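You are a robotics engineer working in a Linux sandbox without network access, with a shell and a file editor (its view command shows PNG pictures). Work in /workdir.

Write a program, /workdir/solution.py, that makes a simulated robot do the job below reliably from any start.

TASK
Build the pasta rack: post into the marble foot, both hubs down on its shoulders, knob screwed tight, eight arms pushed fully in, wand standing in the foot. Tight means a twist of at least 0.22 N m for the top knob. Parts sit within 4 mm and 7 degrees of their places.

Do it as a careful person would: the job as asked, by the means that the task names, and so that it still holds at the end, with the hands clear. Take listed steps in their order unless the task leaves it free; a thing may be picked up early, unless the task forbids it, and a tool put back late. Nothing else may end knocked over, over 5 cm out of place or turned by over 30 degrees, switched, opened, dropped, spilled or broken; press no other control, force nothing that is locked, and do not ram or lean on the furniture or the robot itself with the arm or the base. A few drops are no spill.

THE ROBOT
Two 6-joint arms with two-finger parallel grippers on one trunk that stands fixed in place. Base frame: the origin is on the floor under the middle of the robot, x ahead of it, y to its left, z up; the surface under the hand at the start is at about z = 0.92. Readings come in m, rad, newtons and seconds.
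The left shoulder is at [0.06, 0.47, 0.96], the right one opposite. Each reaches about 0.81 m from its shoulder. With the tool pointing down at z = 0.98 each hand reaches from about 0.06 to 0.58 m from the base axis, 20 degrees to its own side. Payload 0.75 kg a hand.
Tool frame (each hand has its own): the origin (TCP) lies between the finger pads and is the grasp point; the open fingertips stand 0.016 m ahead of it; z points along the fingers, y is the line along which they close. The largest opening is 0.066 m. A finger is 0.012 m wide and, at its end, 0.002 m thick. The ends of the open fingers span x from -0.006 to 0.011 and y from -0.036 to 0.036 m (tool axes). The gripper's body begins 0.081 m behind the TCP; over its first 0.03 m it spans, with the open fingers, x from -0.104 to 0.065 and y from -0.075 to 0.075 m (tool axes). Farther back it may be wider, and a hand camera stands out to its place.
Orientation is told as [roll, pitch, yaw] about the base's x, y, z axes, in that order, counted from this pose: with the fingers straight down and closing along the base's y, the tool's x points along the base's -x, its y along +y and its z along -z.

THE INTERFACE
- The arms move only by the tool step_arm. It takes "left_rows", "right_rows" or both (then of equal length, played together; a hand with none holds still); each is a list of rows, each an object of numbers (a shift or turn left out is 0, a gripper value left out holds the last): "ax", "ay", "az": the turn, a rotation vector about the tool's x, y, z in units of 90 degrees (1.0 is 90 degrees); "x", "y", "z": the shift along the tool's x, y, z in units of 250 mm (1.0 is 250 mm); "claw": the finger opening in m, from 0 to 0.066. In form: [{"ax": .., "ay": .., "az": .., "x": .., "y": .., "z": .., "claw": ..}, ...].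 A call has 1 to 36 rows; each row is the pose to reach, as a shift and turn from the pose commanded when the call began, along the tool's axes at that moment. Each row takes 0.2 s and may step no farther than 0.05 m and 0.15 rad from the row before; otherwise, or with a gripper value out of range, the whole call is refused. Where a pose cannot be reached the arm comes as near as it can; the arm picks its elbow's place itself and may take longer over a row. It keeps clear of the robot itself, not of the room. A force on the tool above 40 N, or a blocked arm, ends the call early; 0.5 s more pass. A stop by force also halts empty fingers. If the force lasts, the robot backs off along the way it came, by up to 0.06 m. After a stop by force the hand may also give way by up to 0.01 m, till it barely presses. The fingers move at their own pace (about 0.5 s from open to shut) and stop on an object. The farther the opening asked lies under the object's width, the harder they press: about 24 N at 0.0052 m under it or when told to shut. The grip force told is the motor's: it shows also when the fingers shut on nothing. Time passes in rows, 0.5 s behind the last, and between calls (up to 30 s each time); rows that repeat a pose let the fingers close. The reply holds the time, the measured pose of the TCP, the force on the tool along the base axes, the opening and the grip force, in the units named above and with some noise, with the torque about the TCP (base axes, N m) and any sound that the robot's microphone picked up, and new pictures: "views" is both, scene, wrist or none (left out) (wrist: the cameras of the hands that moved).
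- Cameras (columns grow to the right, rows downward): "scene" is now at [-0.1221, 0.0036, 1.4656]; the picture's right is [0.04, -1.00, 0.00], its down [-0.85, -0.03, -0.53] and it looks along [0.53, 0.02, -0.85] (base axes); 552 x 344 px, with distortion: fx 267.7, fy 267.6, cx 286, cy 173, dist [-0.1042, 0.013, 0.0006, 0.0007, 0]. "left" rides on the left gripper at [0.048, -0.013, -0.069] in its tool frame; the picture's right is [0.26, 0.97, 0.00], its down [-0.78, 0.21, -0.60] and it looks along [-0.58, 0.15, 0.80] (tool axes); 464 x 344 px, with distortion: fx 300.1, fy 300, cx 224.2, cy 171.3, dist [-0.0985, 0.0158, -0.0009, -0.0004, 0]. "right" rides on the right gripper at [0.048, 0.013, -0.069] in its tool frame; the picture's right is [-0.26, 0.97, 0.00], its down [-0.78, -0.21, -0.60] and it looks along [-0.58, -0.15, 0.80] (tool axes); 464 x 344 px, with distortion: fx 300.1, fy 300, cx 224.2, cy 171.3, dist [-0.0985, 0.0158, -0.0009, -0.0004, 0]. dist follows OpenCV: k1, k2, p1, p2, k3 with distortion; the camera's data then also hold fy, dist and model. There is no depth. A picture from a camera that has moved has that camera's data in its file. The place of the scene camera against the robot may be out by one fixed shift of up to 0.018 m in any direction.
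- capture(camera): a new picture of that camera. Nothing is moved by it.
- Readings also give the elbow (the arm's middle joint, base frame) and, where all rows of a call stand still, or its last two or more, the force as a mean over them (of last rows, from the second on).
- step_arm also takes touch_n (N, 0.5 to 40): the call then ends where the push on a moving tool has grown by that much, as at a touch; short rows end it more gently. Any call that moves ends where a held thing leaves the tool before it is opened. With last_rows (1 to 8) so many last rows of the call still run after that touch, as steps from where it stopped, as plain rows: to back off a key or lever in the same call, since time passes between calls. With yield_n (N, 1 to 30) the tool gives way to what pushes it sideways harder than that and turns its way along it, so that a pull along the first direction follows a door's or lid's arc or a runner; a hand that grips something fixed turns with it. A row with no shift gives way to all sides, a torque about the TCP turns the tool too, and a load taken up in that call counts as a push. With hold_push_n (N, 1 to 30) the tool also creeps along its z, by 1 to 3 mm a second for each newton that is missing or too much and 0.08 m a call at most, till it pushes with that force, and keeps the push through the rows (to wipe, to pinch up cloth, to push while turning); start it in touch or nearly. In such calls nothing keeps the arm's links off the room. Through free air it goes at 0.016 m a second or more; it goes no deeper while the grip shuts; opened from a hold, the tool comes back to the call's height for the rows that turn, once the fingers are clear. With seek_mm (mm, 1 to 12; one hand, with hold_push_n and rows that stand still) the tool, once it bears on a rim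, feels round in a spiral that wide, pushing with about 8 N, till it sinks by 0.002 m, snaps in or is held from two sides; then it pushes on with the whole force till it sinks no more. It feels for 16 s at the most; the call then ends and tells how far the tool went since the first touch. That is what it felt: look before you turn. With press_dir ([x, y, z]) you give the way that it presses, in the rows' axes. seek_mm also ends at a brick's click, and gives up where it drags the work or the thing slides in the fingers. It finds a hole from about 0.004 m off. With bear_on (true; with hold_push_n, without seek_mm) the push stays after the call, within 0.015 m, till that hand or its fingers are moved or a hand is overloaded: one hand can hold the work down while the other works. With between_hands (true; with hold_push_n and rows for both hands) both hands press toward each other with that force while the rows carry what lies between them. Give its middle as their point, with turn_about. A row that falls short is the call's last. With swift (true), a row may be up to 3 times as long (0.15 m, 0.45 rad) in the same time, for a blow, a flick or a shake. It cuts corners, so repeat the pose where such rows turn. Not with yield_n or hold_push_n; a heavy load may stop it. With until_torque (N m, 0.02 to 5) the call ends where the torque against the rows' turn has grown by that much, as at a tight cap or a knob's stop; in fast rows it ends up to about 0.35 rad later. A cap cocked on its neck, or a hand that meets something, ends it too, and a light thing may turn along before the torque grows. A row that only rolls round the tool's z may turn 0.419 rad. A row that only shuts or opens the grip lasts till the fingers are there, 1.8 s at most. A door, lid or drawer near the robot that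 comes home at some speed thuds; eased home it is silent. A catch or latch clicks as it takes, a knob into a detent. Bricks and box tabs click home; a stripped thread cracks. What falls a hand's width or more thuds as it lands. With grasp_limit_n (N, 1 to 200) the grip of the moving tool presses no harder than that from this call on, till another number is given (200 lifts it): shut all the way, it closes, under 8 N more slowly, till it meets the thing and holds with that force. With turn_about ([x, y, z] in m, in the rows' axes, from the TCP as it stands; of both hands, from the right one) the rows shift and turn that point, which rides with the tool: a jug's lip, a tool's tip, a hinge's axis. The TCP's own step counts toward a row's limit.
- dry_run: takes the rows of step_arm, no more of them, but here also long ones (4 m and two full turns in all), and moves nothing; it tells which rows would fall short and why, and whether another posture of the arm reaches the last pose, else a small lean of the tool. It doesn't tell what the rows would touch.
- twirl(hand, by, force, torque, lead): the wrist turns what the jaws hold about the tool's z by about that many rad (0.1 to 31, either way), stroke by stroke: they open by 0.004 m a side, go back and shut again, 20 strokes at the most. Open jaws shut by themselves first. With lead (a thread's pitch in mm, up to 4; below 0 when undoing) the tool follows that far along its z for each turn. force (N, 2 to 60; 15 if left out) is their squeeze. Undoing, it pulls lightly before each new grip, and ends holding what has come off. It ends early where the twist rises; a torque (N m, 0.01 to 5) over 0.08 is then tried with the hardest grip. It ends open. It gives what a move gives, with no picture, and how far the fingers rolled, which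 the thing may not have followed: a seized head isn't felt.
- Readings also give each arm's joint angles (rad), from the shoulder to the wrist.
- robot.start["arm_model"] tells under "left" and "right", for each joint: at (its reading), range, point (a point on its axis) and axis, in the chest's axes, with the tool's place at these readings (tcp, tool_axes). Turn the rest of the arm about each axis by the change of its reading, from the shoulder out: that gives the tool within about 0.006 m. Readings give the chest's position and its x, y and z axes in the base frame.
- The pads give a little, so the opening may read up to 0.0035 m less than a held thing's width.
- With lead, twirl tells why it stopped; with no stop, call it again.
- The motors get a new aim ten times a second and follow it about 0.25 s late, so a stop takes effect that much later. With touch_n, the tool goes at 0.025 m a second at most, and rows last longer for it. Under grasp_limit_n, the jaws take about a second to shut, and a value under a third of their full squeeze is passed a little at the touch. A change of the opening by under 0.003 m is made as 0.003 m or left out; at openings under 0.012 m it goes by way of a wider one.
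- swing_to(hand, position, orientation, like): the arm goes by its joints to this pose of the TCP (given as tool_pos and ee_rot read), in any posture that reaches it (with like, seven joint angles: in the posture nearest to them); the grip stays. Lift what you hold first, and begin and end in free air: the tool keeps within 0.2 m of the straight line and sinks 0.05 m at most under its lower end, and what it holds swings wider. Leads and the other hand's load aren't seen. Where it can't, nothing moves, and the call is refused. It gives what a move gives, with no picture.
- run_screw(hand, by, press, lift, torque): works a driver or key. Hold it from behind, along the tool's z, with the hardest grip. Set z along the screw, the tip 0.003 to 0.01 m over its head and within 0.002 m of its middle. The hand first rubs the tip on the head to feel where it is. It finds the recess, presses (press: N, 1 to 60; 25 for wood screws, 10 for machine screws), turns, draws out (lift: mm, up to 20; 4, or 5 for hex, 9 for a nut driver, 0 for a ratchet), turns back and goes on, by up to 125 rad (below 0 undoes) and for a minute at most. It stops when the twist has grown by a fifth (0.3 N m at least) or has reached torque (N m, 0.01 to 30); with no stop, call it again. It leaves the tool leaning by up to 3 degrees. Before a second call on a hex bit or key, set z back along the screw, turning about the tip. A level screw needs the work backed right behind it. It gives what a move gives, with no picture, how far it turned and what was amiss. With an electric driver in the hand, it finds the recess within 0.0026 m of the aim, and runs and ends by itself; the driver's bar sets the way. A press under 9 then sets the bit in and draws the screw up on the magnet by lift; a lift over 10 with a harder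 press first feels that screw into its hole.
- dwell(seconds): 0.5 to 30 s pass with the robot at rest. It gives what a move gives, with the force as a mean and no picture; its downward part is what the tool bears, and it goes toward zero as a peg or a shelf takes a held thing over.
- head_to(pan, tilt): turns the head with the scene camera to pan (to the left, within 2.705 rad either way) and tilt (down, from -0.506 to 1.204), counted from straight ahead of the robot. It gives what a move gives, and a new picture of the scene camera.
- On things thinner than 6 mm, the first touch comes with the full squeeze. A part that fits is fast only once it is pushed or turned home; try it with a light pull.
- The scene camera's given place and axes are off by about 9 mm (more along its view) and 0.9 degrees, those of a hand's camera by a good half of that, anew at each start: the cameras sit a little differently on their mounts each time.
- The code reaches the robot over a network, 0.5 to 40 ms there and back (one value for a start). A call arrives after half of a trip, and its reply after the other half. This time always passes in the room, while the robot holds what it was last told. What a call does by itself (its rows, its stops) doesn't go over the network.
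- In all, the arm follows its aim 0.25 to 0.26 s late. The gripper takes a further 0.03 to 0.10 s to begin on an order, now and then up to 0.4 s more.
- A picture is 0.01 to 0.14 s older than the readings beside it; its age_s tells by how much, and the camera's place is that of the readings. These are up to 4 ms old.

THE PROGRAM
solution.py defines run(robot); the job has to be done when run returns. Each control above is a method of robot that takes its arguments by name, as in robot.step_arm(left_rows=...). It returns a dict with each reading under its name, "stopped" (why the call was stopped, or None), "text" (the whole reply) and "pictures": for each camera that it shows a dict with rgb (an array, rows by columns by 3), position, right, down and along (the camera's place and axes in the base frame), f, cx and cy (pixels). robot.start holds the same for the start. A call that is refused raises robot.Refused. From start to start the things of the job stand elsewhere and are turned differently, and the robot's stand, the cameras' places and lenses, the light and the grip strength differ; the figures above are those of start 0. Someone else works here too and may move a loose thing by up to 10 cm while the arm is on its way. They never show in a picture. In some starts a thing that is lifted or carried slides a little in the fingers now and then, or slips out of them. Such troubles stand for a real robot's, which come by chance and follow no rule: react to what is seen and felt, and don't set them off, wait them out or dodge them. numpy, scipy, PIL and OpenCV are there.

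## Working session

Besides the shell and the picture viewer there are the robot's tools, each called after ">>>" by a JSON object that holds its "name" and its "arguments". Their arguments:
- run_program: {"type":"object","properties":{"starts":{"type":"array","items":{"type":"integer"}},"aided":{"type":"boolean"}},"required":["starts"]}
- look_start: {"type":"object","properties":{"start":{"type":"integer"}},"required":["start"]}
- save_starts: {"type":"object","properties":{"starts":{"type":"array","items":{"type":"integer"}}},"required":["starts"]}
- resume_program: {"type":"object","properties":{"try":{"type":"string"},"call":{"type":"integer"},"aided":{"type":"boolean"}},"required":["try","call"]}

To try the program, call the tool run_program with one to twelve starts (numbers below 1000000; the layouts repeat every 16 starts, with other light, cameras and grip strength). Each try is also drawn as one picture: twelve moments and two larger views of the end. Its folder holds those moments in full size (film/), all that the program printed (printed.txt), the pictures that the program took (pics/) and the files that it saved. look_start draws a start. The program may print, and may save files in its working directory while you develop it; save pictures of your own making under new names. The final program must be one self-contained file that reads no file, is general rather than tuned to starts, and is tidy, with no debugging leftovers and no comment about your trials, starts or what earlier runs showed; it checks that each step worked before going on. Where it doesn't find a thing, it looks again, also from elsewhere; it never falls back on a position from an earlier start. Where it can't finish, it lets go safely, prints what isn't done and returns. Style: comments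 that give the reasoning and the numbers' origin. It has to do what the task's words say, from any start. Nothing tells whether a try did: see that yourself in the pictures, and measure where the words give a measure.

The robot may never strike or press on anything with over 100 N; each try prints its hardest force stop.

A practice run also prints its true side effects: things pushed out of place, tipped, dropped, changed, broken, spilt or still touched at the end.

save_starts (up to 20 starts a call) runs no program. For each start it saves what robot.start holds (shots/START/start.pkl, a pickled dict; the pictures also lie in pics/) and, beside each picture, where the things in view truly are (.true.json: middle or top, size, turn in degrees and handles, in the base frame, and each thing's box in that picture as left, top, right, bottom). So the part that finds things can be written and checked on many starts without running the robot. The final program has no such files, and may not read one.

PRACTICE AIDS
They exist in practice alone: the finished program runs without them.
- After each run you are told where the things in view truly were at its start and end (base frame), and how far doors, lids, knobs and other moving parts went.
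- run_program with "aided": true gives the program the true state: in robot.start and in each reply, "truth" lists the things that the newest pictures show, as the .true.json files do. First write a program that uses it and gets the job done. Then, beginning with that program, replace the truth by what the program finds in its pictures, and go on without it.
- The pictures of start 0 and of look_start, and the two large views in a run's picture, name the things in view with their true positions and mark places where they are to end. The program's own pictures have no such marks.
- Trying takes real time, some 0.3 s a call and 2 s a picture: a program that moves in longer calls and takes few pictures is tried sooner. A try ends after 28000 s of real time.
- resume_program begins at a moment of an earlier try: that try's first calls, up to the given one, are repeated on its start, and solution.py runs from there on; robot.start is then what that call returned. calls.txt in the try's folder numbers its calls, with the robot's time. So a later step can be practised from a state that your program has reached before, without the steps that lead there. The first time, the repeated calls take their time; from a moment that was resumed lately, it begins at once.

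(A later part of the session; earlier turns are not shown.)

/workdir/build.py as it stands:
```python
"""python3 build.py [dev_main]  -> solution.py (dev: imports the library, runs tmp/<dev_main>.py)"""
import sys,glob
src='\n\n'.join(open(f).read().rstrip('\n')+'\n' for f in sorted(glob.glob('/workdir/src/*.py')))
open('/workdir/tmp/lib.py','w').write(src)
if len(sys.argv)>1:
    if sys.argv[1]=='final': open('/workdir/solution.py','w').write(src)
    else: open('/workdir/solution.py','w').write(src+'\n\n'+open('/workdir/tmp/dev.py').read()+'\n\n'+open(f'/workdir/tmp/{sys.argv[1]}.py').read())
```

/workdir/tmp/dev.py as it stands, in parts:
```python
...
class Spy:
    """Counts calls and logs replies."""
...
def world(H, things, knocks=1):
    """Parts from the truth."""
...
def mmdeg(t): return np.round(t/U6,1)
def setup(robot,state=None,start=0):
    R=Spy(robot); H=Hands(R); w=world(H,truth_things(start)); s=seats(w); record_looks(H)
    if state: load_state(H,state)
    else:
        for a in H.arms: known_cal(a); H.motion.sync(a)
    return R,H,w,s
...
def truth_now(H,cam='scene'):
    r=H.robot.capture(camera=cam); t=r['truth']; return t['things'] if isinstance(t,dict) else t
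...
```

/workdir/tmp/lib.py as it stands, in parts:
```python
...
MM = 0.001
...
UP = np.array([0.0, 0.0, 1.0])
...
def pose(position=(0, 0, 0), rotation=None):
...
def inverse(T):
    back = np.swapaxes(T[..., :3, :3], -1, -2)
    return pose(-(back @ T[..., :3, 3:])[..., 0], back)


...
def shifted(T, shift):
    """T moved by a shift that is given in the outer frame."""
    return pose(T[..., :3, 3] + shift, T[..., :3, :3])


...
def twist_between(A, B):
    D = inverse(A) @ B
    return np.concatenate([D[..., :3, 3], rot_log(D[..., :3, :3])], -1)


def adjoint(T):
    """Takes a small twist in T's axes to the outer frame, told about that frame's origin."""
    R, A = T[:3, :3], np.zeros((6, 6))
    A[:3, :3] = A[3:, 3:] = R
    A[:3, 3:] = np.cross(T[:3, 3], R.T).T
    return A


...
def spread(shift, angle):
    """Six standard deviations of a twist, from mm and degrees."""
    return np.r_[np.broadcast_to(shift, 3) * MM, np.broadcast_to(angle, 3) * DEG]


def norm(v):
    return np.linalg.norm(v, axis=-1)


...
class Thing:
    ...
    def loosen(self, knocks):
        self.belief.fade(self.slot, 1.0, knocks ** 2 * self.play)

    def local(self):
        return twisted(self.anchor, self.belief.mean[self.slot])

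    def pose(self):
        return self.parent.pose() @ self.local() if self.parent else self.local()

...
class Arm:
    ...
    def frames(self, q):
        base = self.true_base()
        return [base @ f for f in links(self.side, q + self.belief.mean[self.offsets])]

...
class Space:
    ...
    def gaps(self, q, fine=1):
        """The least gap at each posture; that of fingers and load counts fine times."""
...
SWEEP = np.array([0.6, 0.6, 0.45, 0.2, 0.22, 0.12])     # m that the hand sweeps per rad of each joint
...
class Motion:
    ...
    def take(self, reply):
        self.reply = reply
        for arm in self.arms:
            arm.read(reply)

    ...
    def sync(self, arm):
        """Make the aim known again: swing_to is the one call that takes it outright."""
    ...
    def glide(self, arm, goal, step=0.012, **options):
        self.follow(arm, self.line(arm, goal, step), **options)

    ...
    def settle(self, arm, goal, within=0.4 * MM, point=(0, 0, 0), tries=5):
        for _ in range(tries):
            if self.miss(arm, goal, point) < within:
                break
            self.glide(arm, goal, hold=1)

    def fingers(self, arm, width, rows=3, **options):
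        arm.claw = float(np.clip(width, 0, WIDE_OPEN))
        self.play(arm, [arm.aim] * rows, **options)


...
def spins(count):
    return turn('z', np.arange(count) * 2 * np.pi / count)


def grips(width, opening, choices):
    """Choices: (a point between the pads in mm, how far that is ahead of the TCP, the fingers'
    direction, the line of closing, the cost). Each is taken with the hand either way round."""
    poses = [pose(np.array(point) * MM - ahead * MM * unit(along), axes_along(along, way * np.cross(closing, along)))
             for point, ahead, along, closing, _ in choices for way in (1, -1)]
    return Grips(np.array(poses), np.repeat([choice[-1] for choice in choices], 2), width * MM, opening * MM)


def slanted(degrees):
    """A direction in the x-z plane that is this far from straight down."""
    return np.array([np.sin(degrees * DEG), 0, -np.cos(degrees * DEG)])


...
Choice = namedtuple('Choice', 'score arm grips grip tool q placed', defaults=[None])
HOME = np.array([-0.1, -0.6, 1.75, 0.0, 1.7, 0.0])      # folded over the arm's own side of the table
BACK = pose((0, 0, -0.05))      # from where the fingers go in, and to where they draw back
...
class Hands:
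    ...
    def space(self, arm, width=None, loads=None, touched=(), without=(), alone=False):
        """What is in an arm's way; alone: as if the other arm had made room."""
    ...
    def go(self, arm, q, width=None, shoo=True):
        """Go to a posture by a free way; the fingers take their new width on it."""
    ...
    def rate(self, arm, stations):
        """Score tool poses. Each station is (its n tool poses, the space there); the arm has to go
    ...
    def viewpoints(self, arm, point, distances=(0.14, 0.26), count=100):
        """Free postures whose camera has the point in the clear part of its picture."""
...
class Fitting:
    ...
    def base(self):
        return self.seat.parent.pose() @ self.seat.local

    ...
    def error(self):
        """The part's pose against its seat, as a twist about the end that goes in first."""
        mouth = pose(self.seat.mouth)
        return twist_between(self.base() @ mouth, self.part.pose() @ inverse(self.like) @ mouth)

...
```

View /workdir/tmp/s1.png

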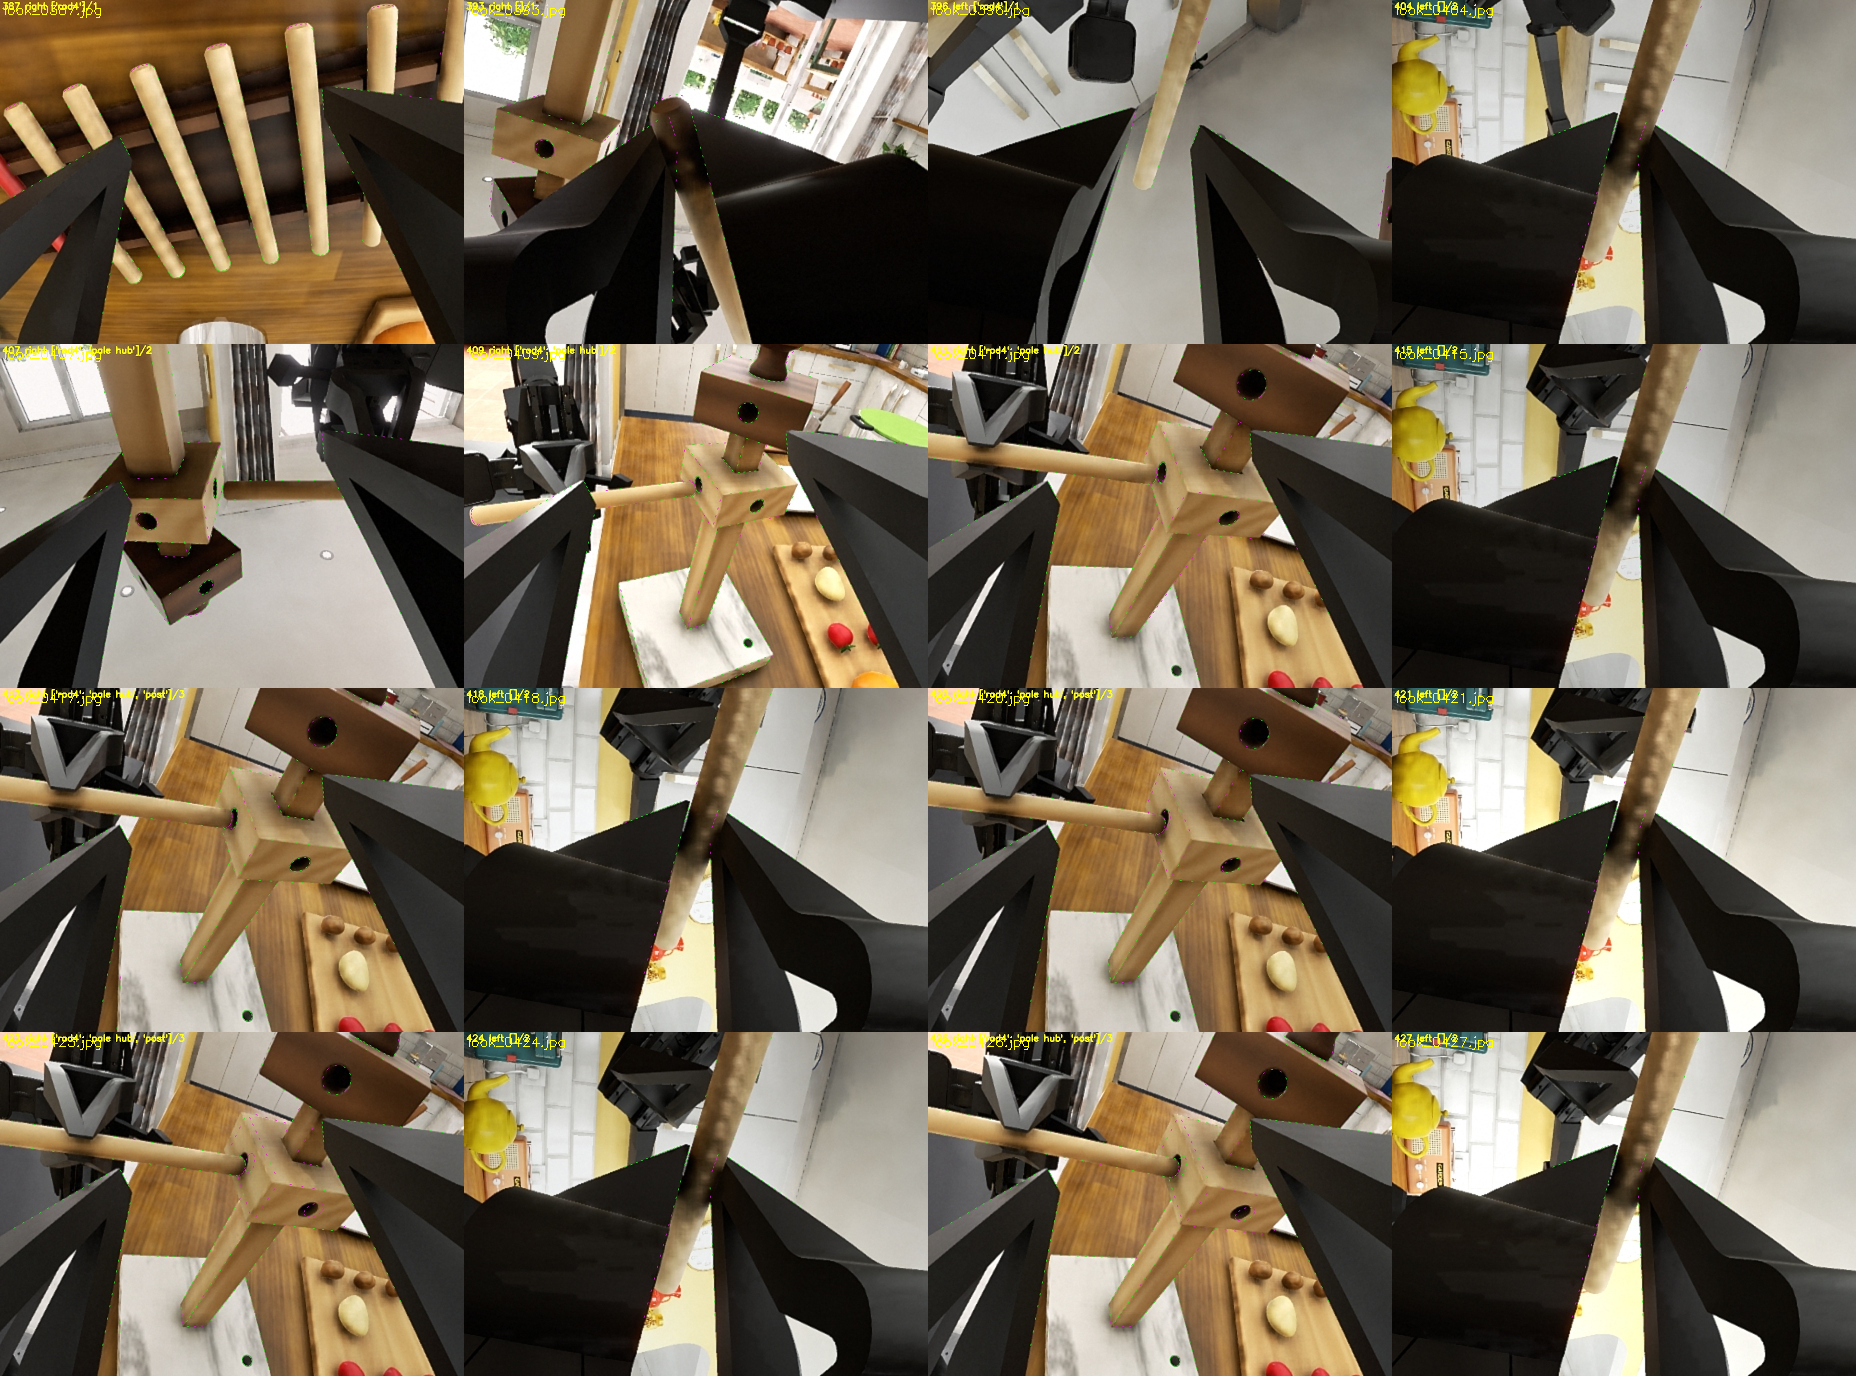

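```bash
cd /workdir && ls runs/016_start0/pics | head -60; python3 - <<'E'
import cv2,glob,numpy as np
ims=[]
for n in (411,417,420,423,426):
    im=cv2.imread(f'/workdir/runs/016_start0/look_{n:04d}.jpg'); ims.append(cv2.resize(im[170:350,380:560],None,fx=2,fy=2,interpolation=cv2.INTER_CUBIC))
cv2.imwrite('/workdir/tmp/s1.png',np.hstack(ims))
E
```

```text
445_right.json
445_right.png
451_right.json
451_right.png
455_left.json
455_left.png
463_left.json
463_left.png
466_right.json
466_right.png
468_right.json
468_right.png
470_right.json
470_right.png
474_left.json
474_left.png
476_right.json
476_right.png
477_left.json
477_left.png
479_right.json
479_right.png
480_left.json
480_left.png
482_right.json
482_right.png
483_left.json
483_left.png
485_right.json
485_right.png
486_left.json
486_left.png
```

View /workdir/tmp/s1.png

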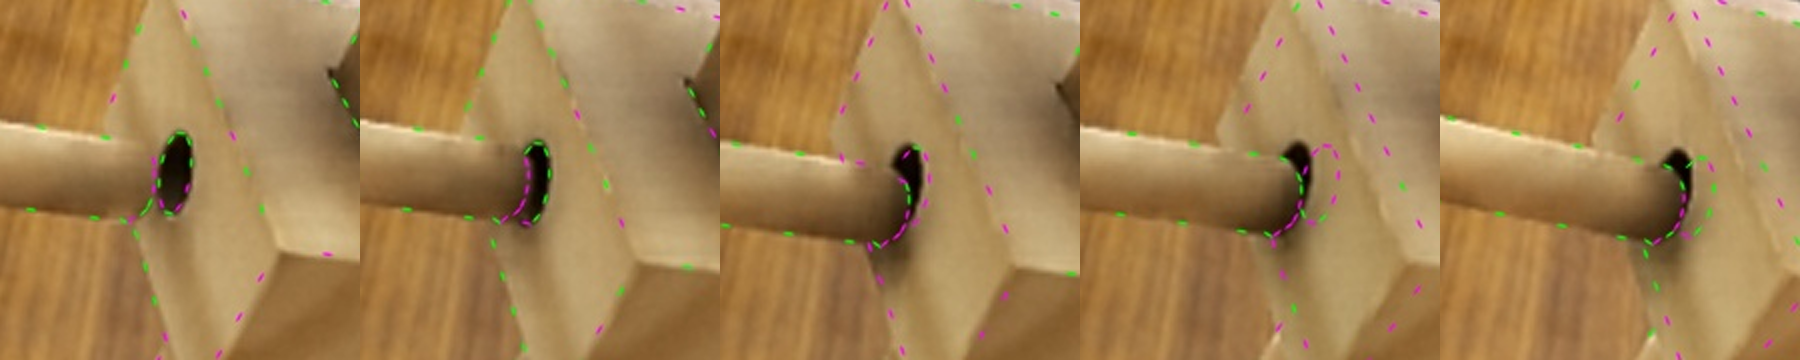

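```bash
cd /workdir && cat > tmp/x3.py <<'E'
def run(robot):
    R,H,w,s=setup(robot,'/workdir/runs/016_start0/state_r1.pkl')
    M=H.motion
    part=w.rods[4]; holes=[s.rod(w.pale,k) for k in range(4)]
    seat=min(holes,key=lambda z:(z.parent.pose()@z.local)[0,3])
    arm=part.parent
    tools=(seat.parent.pose()@seat.local)@part.alike@inverse(part.local())
    tool=tools[norm(twist_between(arm.pose(),tools)[:,3:]).argmin()]
    F=Fitting(H,part,seat,Choice(0,arm,None,0,tool,arm.q))
    w.post.play=adjoint(pose(0.028*UP))@np.diag(spread((.1,.1,.05),(.5,.5,.3))**2)@adjoint(pose(0.028*UP)).T
    print(arm.q)
    def look():
        m,c=H.belief.mean.copy(),H.belief.cov.copy(); p0=w.pale.pose()
        w.post.loosen(2); part.loosen(0.5); r=H.eyes.look(F.eye,[w.pale,part,w.post],(0,))
        out=(len(r),mmdeg(F.error()),mmdeg(twist_between(p0,w.pale.pose())))
        H.belief.mean,H.belief.cov=m,c; return out
    h=21.5
    for k in range(40):
        q=arm.q.copy(); M.glide(arm,F.tool(h*MM),hold=1,learn=0.3); e=F.error()
        print(h,mmdeg(e),M.ways[arm],np.round((arm.q-q)*1e3),arm.force,*(look() if h<20 else ()))
        if norm(e[:2])<0.9*MM: h-=2.5
        if h<-14: break
E
python3 build.py x3
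```

```text
(no output)
```

>>> {"name": "resume_program", "arguments": {"try": "016_start0", "call": 415, "aided": true}}

```text
start 0: the program ran to its end; ended at 934 s after 73 calls; force stops 0; side effects: pr arm4 is still touched; picture: runs/017_start0/film.png
truly, at the start (base frame, m): marble foot middle [0.381, 0.0, 0.937], turned 16.0 degrees; rack post middle [0.311, 0.324, 0.933], turned 93.0 degrees; pale hub middle [0.433, 0.272, 0.935], turned 66.0 degrees; dark hub middle [0.415, 0.155, 0.935], turned -67.0 degrees; rack arm middle [0.354, -0.142, 0.941], turned 12.0 degrees; rack arm middle [0.36, -0.175, 0.941], turned 12.0 degrees; rack arm middle [0.367, -0.207, 0.941], turned 12.0 degrees; rack arm middle [0.373, -0.239, 0.941], turned 12.0 degrees; rack arm middle [0.38, -0.272, 0.941], turned 12.0 degrees; rack arm middle [0.387, -0.304, 0.941], turned 12.0 degrees; rack arm middle [0.393, -0.336, 0.941], turned 12.0 degrees; rack arm middle [0.4, -0.369, 0.941], turned 12.0 degrees; red wand middle [0.399, -0.402, 0.941], turned -78.0 degrees; top knob middle [0.378, 0.397, 0.939], turned 126.0 degrees; notched rest middle [0.38, -0.273, 0.93], turned -78.0 degrees; water jug middle [0.62, -0.32, 1.0], turned -90.0 degrees
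truly, at the end (base frame, m): marble foot middle [0.381, 0.0, 0.938], turned 16.0 degrees; rack post middle [0.387, 0.002, 1.091], turned 106.0 degrees; pale hub middle [0.391, 0.002, 1.162], turned 106.0 degrees; dark hub middle [0.392, 0.003, 1.227], turned -29.0 degrees; rack arm middle [0.354, -0.142, 0.941], turned 12.0 degrees; rack arm middle [0.36, -0.175, 0.941], turned 12.0 degrees; rack arm middle [0.367, -0.207, 0.941], turned 12.0 degrees; rack arm middle [0.373, -0.239, 0.941], turned 12.0 degrees; rack arm middle [0.311, -0.021, 1.163], turned -164.0 degrees; rack arm middle [0.387, -0.304, 0.941], turned 12.0 degrees; rack arm middle [0.393, -0.336, 0.941], turned 12.0 degrees; rack arm middle [0.4, -0.369, 0.941], turned 12.0 degrees; red wand middle [0.399, -0.402, 0.941], turned -78.0 degrees; top knob middle [0.394, 0.004, 1.261], turned 5.0 degrees; notched rest middle [0.38, -0.273, 0.93], turned -78.0 degrees; strawberry middle [0.58, -0.03, 0.949], turned -178.0 degrees
truly, parts that move: peninsula top drawer slides from 0 (shut) to 395 (open) mm: 0 at the start, 0 to 0 on the way, 0 at the end
  -8.4  0.3  0.3  0.1] [-1.  1.  1.  1.  1. -1.] [-0.  1. -1. -1.  0. -3.] [-5.5 -2.9  4.5] 3 [-0.4  0.1  0.8 -0.5  2.7  0.2] [ 9.5 -0.1 -0.2  0.1  2.6 -0.1]
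-11.0 [-0.7  0.1 -8.8  0.2  0.1 -0.1] [-1. -1.  1.  1.  1.  1.] [-1. -5.  4. -0.  6.  3.] [ 0.2 -9.9 -3.5] 3 [-0.  -0.5  0.6 -0.7  2.4 -0.2] [ 9.5  0.5 -0.2 -0.1  2.6 -0. ]
-13.5 [-1.   1.3 -8.8  0.7  0.3 -0.1] [-1.  1. -1. -1. -1.  1.] [ -5.   3.  -4. -16.  -5.  11.] [-10.6   4.6   0.3] 3 [-0.3 -0.1  0.6 -0.1  2.6  0. ] [ 9.7 -0.  -0.2  0.1  2.7  0.2]
-13.5 [-1.   1.7 -9.3  0.7  0.3  0. ] [-1.  1. -1.  1. -1. -1.] [-1.  2. -2.  0. -2.  0.] [-10.9   5.4   1.6] 3 [-0.3  0.   0.7 -0.4  2.8  0.2] [10.3 -0.2 -0.2  0.1  2.8 -0.1]
-13.5 [ -1.4   0.8 -11.5   0.2   0.4   0.2] [-1.  1.  1.  1.  1. -1.] [ -1.   1.  -1.  10.  -0. -11.] [-5.7 -1.4  3.9] 3 [-0.8  0.4  1.  -0.2  3.6  0.1] [12.6  0.6 -0.4 -0.1  3.5  0.4]
-13.5 [ -1.7  -0.1 -11.9   0.4  -0.1   0.2] [-1. -1.  1.  1.  1.  1.] [-2. -5.  3. -3.  2. 12.] [ -2.5 -10.1  -1.3] 3 [-1.2  0.8  1.4 -0.1  3.4 -0.2] [13.2  1.4 -0.5 -0.4  3.7 -0.1]
-13.5 [ -1.9  -0.  -11.8   0.4  -0.    0.2] [-1.  1. -1.  1.  1. -1.] [-0. -0. -0. -1.  0.  0.] [-9.8  4.7  1.7] 3 [-1.3  1.   1.5  0.1  3.4 -0.2] [13.3  1.4 -0.5 -0.4  3.7  0.1]
-13.5 [ -1.7   0.3 -12.1   0.4  -0.    0.2] [-1.  1. -1.  1.  1. -1.] [-0.  2. -1.  1. -0. -1.] [-9.8  5.2  2.8] 3 [-1.1  0.5  1.4 -0.3  3.4 -0.1] [13.5  1.3 -0.5 -0.3  3.7  0.1]
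-13.5 [ -1.3  -0.1 -12.9  -0.1   0.6   0.1] [-1.  1.  1.  1.  1. -1.] [ -0.   3.   0.   3.  -0. -15.] [-6.4 -2.9  3.9] 3 [-0.4 -0.5  1.2 -0.5  4.  -0.2] [14.2  1.4 -0.5 -0.4  3.8  0.8]
-13.5 [ -1.8  -1.2 -14.4  -0.4   0.1   0.3] [-1. -1.  1.  1.  1.  1.] [-0. -2.  1.  9. -0.  2.] [-2.  -7.6 -1.7] 3 [-1.2  0.6  1.4 -0.1  4.2 -0.3] [15.8  2.3 -0.6 -0.6  4.3  0.7]
-13.5 [ -1.6   1.7 -11.3   0.4   0.7   0.1] [-1.  1. -1. -1.  1.  1.] [  1.   5.  -6. -19.   0.   5.] [-11.7   5.4   1.9] 3 [-0.9  0.5  1.1 -0.3  3.8  0.1] [12.4  0.2 -0.4 -0.   3.4  0.3]
-13.5 [ -1.8   0.6 -13.4   0.1  -0.    0.1] [-1. -1.  1.  1.  1.  1.] [-1. -3.  0.  9.  4.  7.] [-1.  -9.8 -0.8] 3 [-1.2  0.4  1.3 -0.4  3.6 -0.1] [14.5  1.1 -0.6 -0.3  4.   0.4]
-13.5 [-0.4  1.7 -8.3  0.4  0.2  0.2] [ 1.  1.  1.  1. -1. -1.] [ 10.   3.   4.   4.  -7. -10.] [-3.  -1.1  4.8] 3 [ 0.5 -1.   0.6 -1.1  2.2  0.4] [ 9.1 -0.4 -0.2  0.1  2.5  0. ]
-13.5 [-0.7  0.3 -9.7  0.3  0.4 -0.1] [-1. -1.  1. -1.  1.  1.] [-4. -5.  3. -4.  5. -0.] [ -1.9 -10.9  -2.1] 3 [-0.1 -0.5  0.4 -0.7  2.9 -0.2] [10.2  0.6 -0.3 -0.1  2.8 -0.1]
```

```bash
cd /workdir && cat runs/017_start0/printed.txt | head -14; python3 - <<'E'
import cv2,glob,numpy as np
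ims=[]
for f in sorted(glob.glob('/workdir/runs/017_start0/look_*.jpg'))[:24]:
    im=cv2.imread(f); ims.append(im[130:400,330:630])
ims+=[ims[0]*0]*(-len(ims)%6)
cv2.imwrite('/workdir/tmp/s1.png',np.vstack([np.hstack(ims[i:i+6]) for i in range(0,len(ims),6)]))
E
```

```text
[ 1.1   0.16  1.99 -0.16 -0.93 -1.29]
21.5 [-0.1  0.5 23.1  0.   0.2 -0. ] [-1.  1. -1. -1. -1.  1.] [-2.  2. -1. -5. -1.  2.] [-5.   6.9  0.4]
19.0 [ 0.8  0.7 20.4 -0.   0.2 -0.2] [-1.  1. -1. -1. -1.  1.] [-7.  2. -2. -7.  0.  7.] [-4.   7.1  1.1] 3 [ 0.5  0.7 20.2  0.8  0.2 -0.2] [-0.   0.2 -0.1 -0.  -0.   0.9]
19.0 [-0.1  0.3 18.5  0.2 -0.3  0.2] [-1. -1. -1. -1. -1.  1.] [-5. -1. -1. -5. -5. 14.] [ 0.7 -0.7 -5.2] 3 [-0.2 -0.1 18.2  0.9 -0.4  0.1] [-0.1  0.4 -0.  -0.  -0.1  1. ]
16.5 [-1.   0.5 18.1  0.3  0.   0.2] [-1. -1. -1. -1.  1.  1.] [ -4.   0.  -1. -10.  -1.   3.] [-0.1 -1.5 -5.6] 3 [-0.9  0.1 18.7  0.8  0.2  0.1] [ 0.9  0.5 -0.  -0.1  0.2  0.8]
16.5 [-1.4  0.2 17.5  0.1  0.1  0.2] [-1. -1.  1.  1.  1. -1.] [-0. -1. -0.  2.  3. -4.] [ 2.6 -7.1 -2.9] 3 [-1.3  0.5 18.9  0.4  0.6  0. ] [ 1.7  0.6 -0.  -0.1  0.5  0.4]
16.5 [-0.   0.3 16.2  0.2  0.2 -0. ] [-1.  1.  1.  1.  1. -1.] [-5.  2.  1. -7. -0.  4.] [-0.1 -0.2  2.6] 3 [ 0.   0.3 17.   1.   0.4 -0.1] [ 0.8  0.3  0.  -0.   0.2  0.9]
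14.0 [ 0.5  0.3 14.2 -0.1 -0.2 -0.1] [-1.  1. -1.  1.  1.  1.] [-2.  1. -2.  5.  3.  2.] [-3.9  7.3  0.4] 3 [ 0.5 -0.  13.6  0.7 -0.4 -0.1] [-0.5  0.2 -0.   0.  -0.2  1.1]
11.5 [ 0.5  0.4 12.7  0.   0.   0.2] [-1.  1. -1. -1. -1.  1.] [ -5.   5.  -1.  -7. -11.   3.] [-3.9  5.9  1.8] 3 [ 0.6 -0.3 12.9  0.5 -0.1  0.2] [ 0.2  0.1 -0.  -0.   0.   1. ]
9.0 [ 0.1  0.1  9.4  0.1 -0.  -0.1] [-1. -1. -1. -1.  1.  1.] [-10.  -3.  -2. -14.   8.  14.] [ 0.9 -1.  -6.6] 3 [ 0.2 -0.5  9.   0.6 -0.3 -0.1] [-0.3  0.3 -0.  -0.  -0.1  0.9]
6.5 [0.4 0.3 6.6 0.2 0.1 0.1] [-1.  1. -1. -1. -1.  1.] [ -9.   5.  -3. -12.  -8.   9.] [-4.5  7.3  0. ] 3 [ 0.5 -0.3  6.7  0.9 -0.1  0.1] [ 0.1  0.1 -0.   0.  -0.   1.1]
4.0 [ 0.4  0.4  3.9 -0.1 -0.1  0. ] [-1. -1. -1. -1.  1.  1.] [-3.  1. -4.  3.  5.  2.] [ 0.8 -0.8 -6.1] 3 [ 0.4 -0.4  4.1  0.6 -0.3  0. ] [ 0.2  0.2 -0.  -0.   0.   1.1]
1.5 [-0.3  0.1  1.9 -0.  -0.  -0.1] [-1. -1. -1. -1.  1.  1.] [ -7.  -1.  -2. -10.   3.   7.] [ 0.  -0.9 -7.3] 3 [-0.1 -0.5  2.5  0.7 -0.  -0.1] [ 0.6  0.3 -0.  -0.   0.2  1.3]
-1.0 [ 0.1  0.3 -0.5  0.2  0.1  0.1] [-1.  1. -1. -1. -1.  1.] [ -9.   5.  -2. -12.  -9.   9.] [-4.9  7.2  0.9] 3 [ 0.3 -0.1  1.   0.5  0.4  0.1] [ 1.6  0.1 -0.   0.   0.4  0.8]
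```

View /workdir/tmp/s1.png

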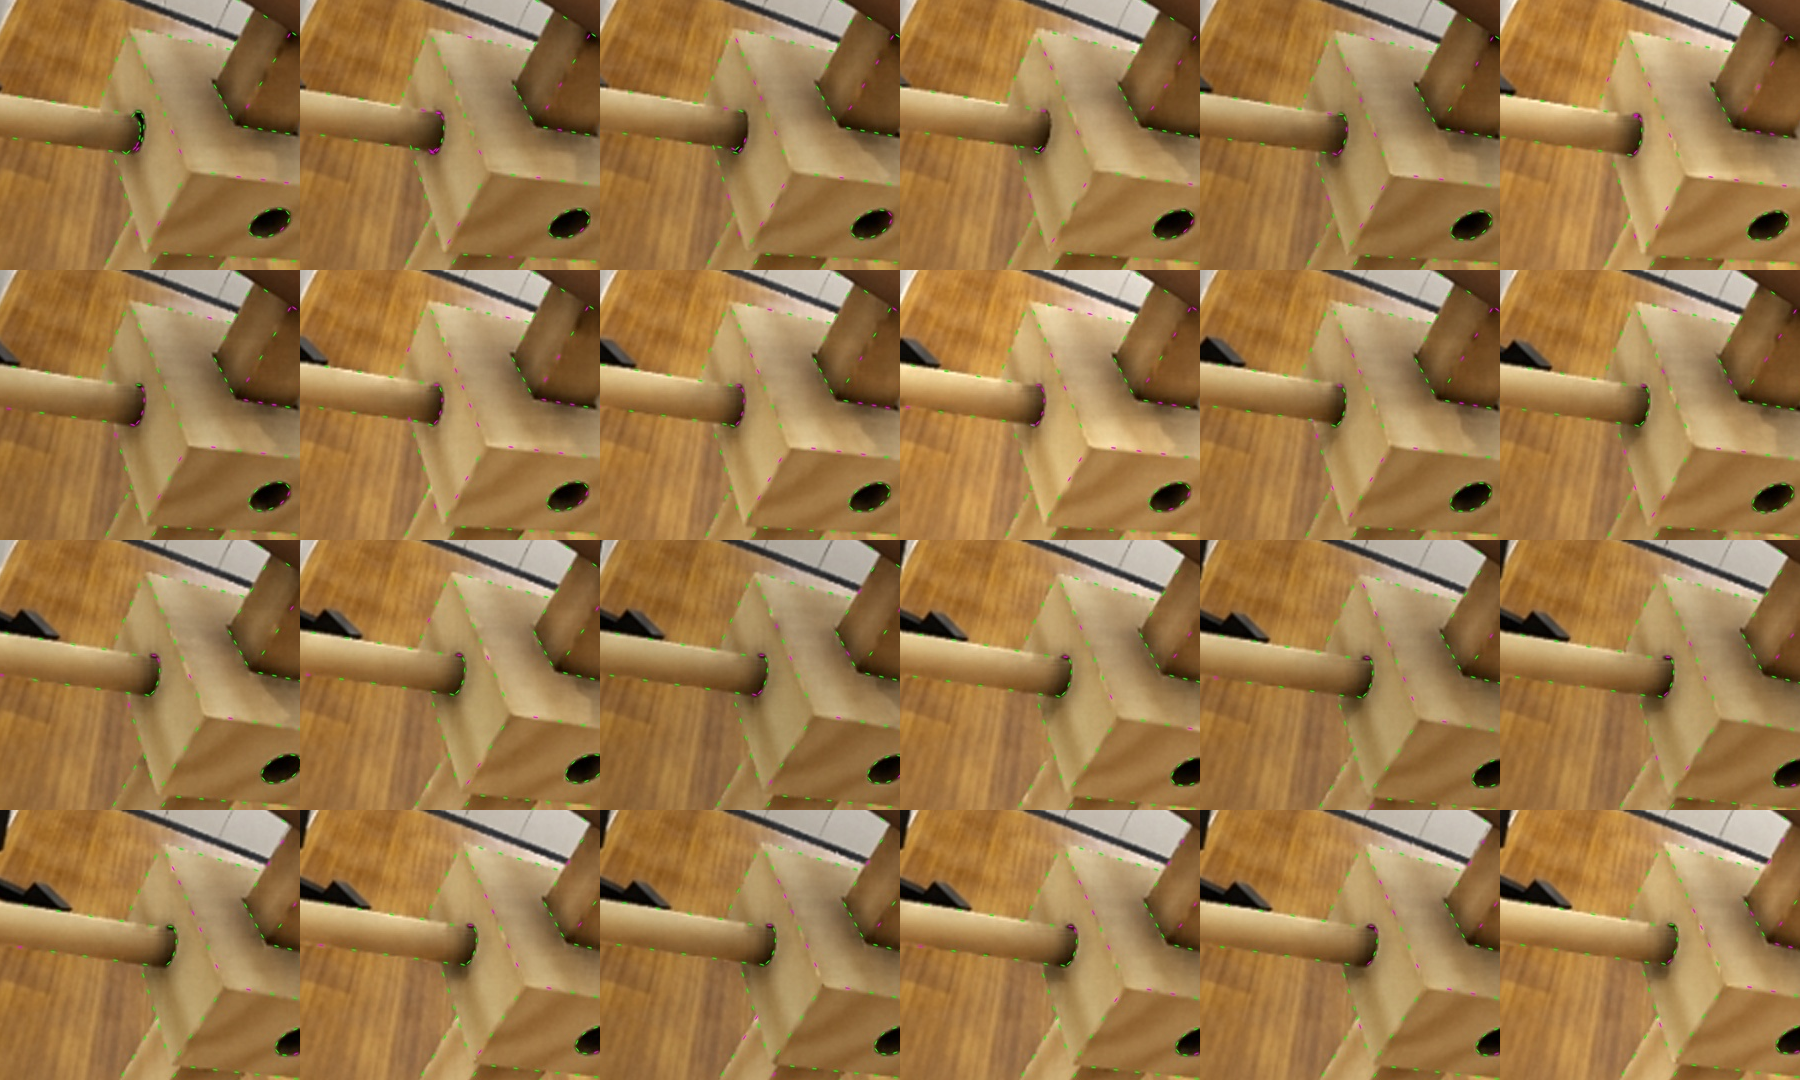

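```bash
cd /workdir
cat > tmp/x3.py <<'E'
def run(robot):
    R,H,w,s=setup(robot,'/workdir/runs/016_start0/state_r1.pkl')
    M=H.motion
    part=w.rods[4]; holes=[s.rod(w.pale,k) for k in range(4)]
    seat=min(holes,key=lambda z:(z.parent.pose()@z.local)[0,3])
    arm=part.parent
    tools=(seat.parent.pose()@seat.local)@part.alike@inverse(part.local())
    tool=tools[norm(twist_between(arm.pose(),tools)[:,3:]).argmin()]
    F=Fitting(H,part,seat,Choice(0,arm,None,0,tool,arm.q))
    h=21.5
    for k in range(40):
        M.glide(arm,F.tool(h*MM),hold=1,learn=0.3); e=F.error()
        if norm(e[:2])<0.9*MM: h-=2.5
        if h<0: break
    print(mmdeg(F.error()))
    b=F.eye; G=grips(26,44,[((0,0,z),4,slanted(a),(0,1,0),0) for z in(190,170) for a in (75,90,105)])
    tools=(w.post.pose()@spins(4)[:,None]@G.poses).reshape(-1,4,4); axis=F.base()[:3,2]
    tools=tools[abs(tools[:,:3,1]@axis)>0.9]; sp=H.space(b,0.044,(),touched=[w.post])
    i,q,sc=H.rate(b,[(tools@BACK,sp),(tools,sp)]); k=sc.argmax(); H.go(b,q[k],0.044,shoo=False); T=tools[i[k]]; M.glide(b,T); M.settle(b,T); M.fingers(b,0,4); print(b.width)
    def dist():
        t=truth_now(H); r=[x for x in t if x['name']=='rack arm' and x['centre'][2]>1.1]; p=[x for x in t if x['name']=='pale hub']
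        return (r[0]['centre'],p[0]['centre'],round(norm(np.subtract(r[0]['centre'],p[0]['centre']))*1e3,1)) if r and p else None
    R.head_to(pan=0.0,tilt=0.72)
    for d in (0,6,12,18,24,30,36):
        M.glide(b,shifted(T,axis*d*MM*0.8),learn=0,hold=1); t1=M.reply['text']; M.glide(arm,F.tool(-d*MM),learn=0,hold=2); t2=M.reply['text']
        print(d,mmdeg(F.error())[:3],round((b.pose()[:3,3]-T[:3,3])@axis*1e3,1),round(arm.force@axis,1),round(b.force@axis,1),dist(),[k for k in M.reply if 'sound' in k or 'hear' in k])
    print(t2)
    M.glide(b,T,learn=0); M.glide(arm,F.tool(0),learn=0); M.glide(arm,F.tool(8*MM),learn=0,hold=2); print('pull',mmdeg(F.error())[:3],round(arm.force@axis,1),dist())
E
python3 build.py x3
```

```text
(no output)
```

>>> {"name": "resume_program", "arguments": {"try": "016_start0", "call": 415, "aided": true}}

```text
start 0: the program crashed; ended at 926 s after 36 calls; force stops 1, the hardest at 40 N; side effects: pr post is still touched; pr arm4 is still touched; picture: runs/018_start0/film.png
truly, at the start (base frame, m): marble foot middle [0.381, 0.0, 0.937], turned 16.0 degrees; rack post middle [0.311, 0.324, 0.933], turned 93.0 degrees; pale hub middle [0.433, 0.272, 0.935], turned 66.0 degrees; dark hub middle [0.415, 0.155, 0.935], turned -67.0 degrees; rack arm middle [0.354, -0.142, 0.941], turned 12.0 degrees; rack arm middle [0.36, -0.175, 0.941], turned 12.0 degrees; rack arm middle [0.367, -0.207, 0.941], turned 12.0 degrees; rack arm middle [0.373, -0.239, 0.941], turned 12.0 degrees; rack arm middle [0.38, -0.272, 0.941], turned 12.0 degrees; rack arm middle [0.387, -0.304, 0.941], turned 12.0 degrees; rack arm middle [0.393, -0.336, 0.941], turned 12.0 degrees; rack arm middle [0.4, -0.369, 0.941],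 turned 12.0 degrees; red wand middle [0.399, -0.402, 0.941], turned -78.0 degrees; top knob middle [0.378, 0.397, 0.939], turned 126.0 degrees; notched rest middle [0.38, -0.273, 0.93], turned -78.0 degrees; water jug middle [0.62, -0.32, 1.0], turned -90.0 degrees
truly, at the end (base frame, m): marble foot middle [0.381, 0.0, 0.938], turned 16.0 degrees; rack post middle [0.378, -0.008, 1.092], turned 106.0 degrees; pale hub middle [0.377, -0.011, 1.163], turned 106.0 degrees; dark hub middle [0.375, -0.014, 1.227], turned -29.0 degrees; rack arm middle [0.354, -0.142, 0.941], turned 12.0 degrees; rack arm middle [0.36, -0.175, 0.941], turned 12.0 degrees; rack arm middle [0.367, -0.207, 0.941], turned 12.0 degrees; rack arm middle [0.373, -0.239, 0.941], turned 12.0 degrees; rack arm middle [0.297, -0.031, 1.161], turned -167.0 degrees; rack arm middle [0.387, -0.304, 0.941], turned 12.0 degrees; rack arm middle [0.393, -0.336, 0.941], turned 12.0 degrees; rack arm middle [0.4, -0.369, 0.941], turned 12.0 degrees; red wand middle [0.399, -0.402, 0.941], turned -78.0 degrees; top knob middle [0.375, -0.016, 1.261], turned 5.0 degrees; pasta dough middle [0.6, 0.05, 0.952], turned -90.0 degrees; notched rest middle [0.38, -0.273, 0.93], turned -78.0 degrees
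[ 0.1  0.2  1.8  0.1 -0.  -0.1]
0.0254
0 [0.1 0.6 0.5] 0.0 -1.8 9.9 ([0.303, -0.025, 1.162], [0.382, -0.001, 1.162], np.float64(82.6)) []
6 [-0.4  1.6  1.1] 0.9 5.6 -15.9 ([0.302, -0.025, 1.162], [0.382, -0.002, 1.162], np.float64(83.2)) []
12 [-0.4  4.4  2.8] 2.1 8.3 -20.6 ([0.301, -0.026, 1.162], [0.381, -0.005, 1.162], np.float64(82.7)) []
18 [-0.   7.1  5.2] 4.3 13.4 -27.0 ([0.299, -0.028, 1.161], [0.379, -0.008, 1.162], np.float64(82.5)) []
24 [-0.6 10.4  5.2] 5.9 16.7 -30.6 ([0.298, -0.031, 1.161], [0.378, -0.01, 1.163], np.float64(82.7)) []
Traceback (most recent call last):
  File "solution.py", line 1612, in run
    M.glide(b,shifted(T,axis*d*MM*0.8),learn=0,hold=1); t1=M.reply['text']; M.glide(arm,F.tool(-d*MM),learn=0,hold=2); t2=M.reply['text']
    ~~~~~~~^^^^^^^^^^^^^^^^^^^^^^^^^^^^^^^^^^^^^^^^^^^
  File "solution.py", line 692, in glide
    self.follow(arm, self.line(arm, goal, step), **options)
    ~~~~~~~~~~~^^^^^^^^^^^^^^^^^^^^^^^^^^^^^^^^^^^^^^^^^^^^
  File "solution.py", line 661, in follow
    self.play(arm, aims + [aim] * hold, **options)
    ~~~~~~~~~^^^^^^^^^^^^^^^^^^^^^^^^^^^^^^^^^^^^^
  File "solution.py", line 650, in play
    raise Stuck(f'the {arm.name} arm was stopped: {self.reply["stopped"] or "out of reach"}')
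<run_path>.Stuck: the right arm was stopped: stopped in row 3 (right hand): the force on the tool passed its limit at 40 N (the readings are from after the stop); the commanded pose is now the measured one
```

```bash
cd /workdir && cat runs/018_start0/printed.txt | head -14
```

```text
[ 0.1  0.2  1.8  0.1 -0.  -0.1]
0.0254
0 [0.1 0.6 0.5] 0.0 -1.8 9.9 ([0.303, -0.025, 1.162], [0.382, -0.001, 1.162], np.float64(82.6)) []
6 [-0.4  1.6  1.1] 0.9 5.6 -15.9 ([0.302, -0.025, 1.162], [0.382, -0.002, 1.162], np.float64(83.2)) []
12 [-0.4  4.4  2.8] 2.1 8.3 -20.6 ([0.301, -0.026, 1.162], [0.381, -0.005, 1.162], np.float64(82.7)) []
18 [-0.   7.1  5.2] 4.3 13.4 -27.0 ([0.299, -0.028, 1.161], [0.379, -0.008, 1.162], np.float64(82.5)) []
24 [-0.6 10.4  5.2] 5.9 16.7 -30.6 ([0.298, -0.031, 1.161], [0.378, -0.01, 1.163], np.float64(82.7)) []
Traceback (most recent call last):
  File "solution.py", line 1612, in run
    M.glide(b,shifted(T,axis*d*MM*0.8),learn=0,hold=1); t1=M.reply['text']; M.glide(arm,F.tool(-d*MM),learn=0,hold=2); t2=M.reply['text']
```

```bash
cd /workdir
cat > tmp/x4.py <<'E'
def run(robot):
    R=Spy(robot); H=Hands(R); M=H.motion; out=[]
    for a in H.arms: M.sync(a); H.go(a,HOME)
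    r=R.head_to(pan=0.0,tilt=0.72); M.take(r); out.append(('scene',r))
    t=r['truth']; t=t['things'] if isinstance(t,dict) else t
    w=world(H,t); rnd=H.random
    for a,targets in zip(H.arms,([w.foot,w.foot,w.pale,w.foot,w.knob],[w.foot,w.foot,w.rest,w.foot,w.rest])):
        past=[a.q]
        for k,th in enumerate(targets):
            p=th.pose()[:3,3]+0.02*UP; q=H.viewpoints(a,p,(0.26,0.32),200)
            q=q[a.frames(q)[-1][:,2,3]>1.06]; q=q[H.space(a).gaps(q)>0.035]
            d=np.min([abs(q-x)@SWEEP for x in past],0)
            H.go(a,q[d.argmin() if k==0 else np.argsort(d)[int(0.7*len(d))]],shoo=False); past.append(a.q)
            rep=dict(M.reply); rep['pictures']=R.capture(camera=a.name)['pictures']; out.append((a.name,rep))
        H.go(a,HOME,shoo=False)
    pickle.dump((robot.start,out),open('survey.pkl','wb'))
E
python3 build.py x4
```

```text
(no output)
```

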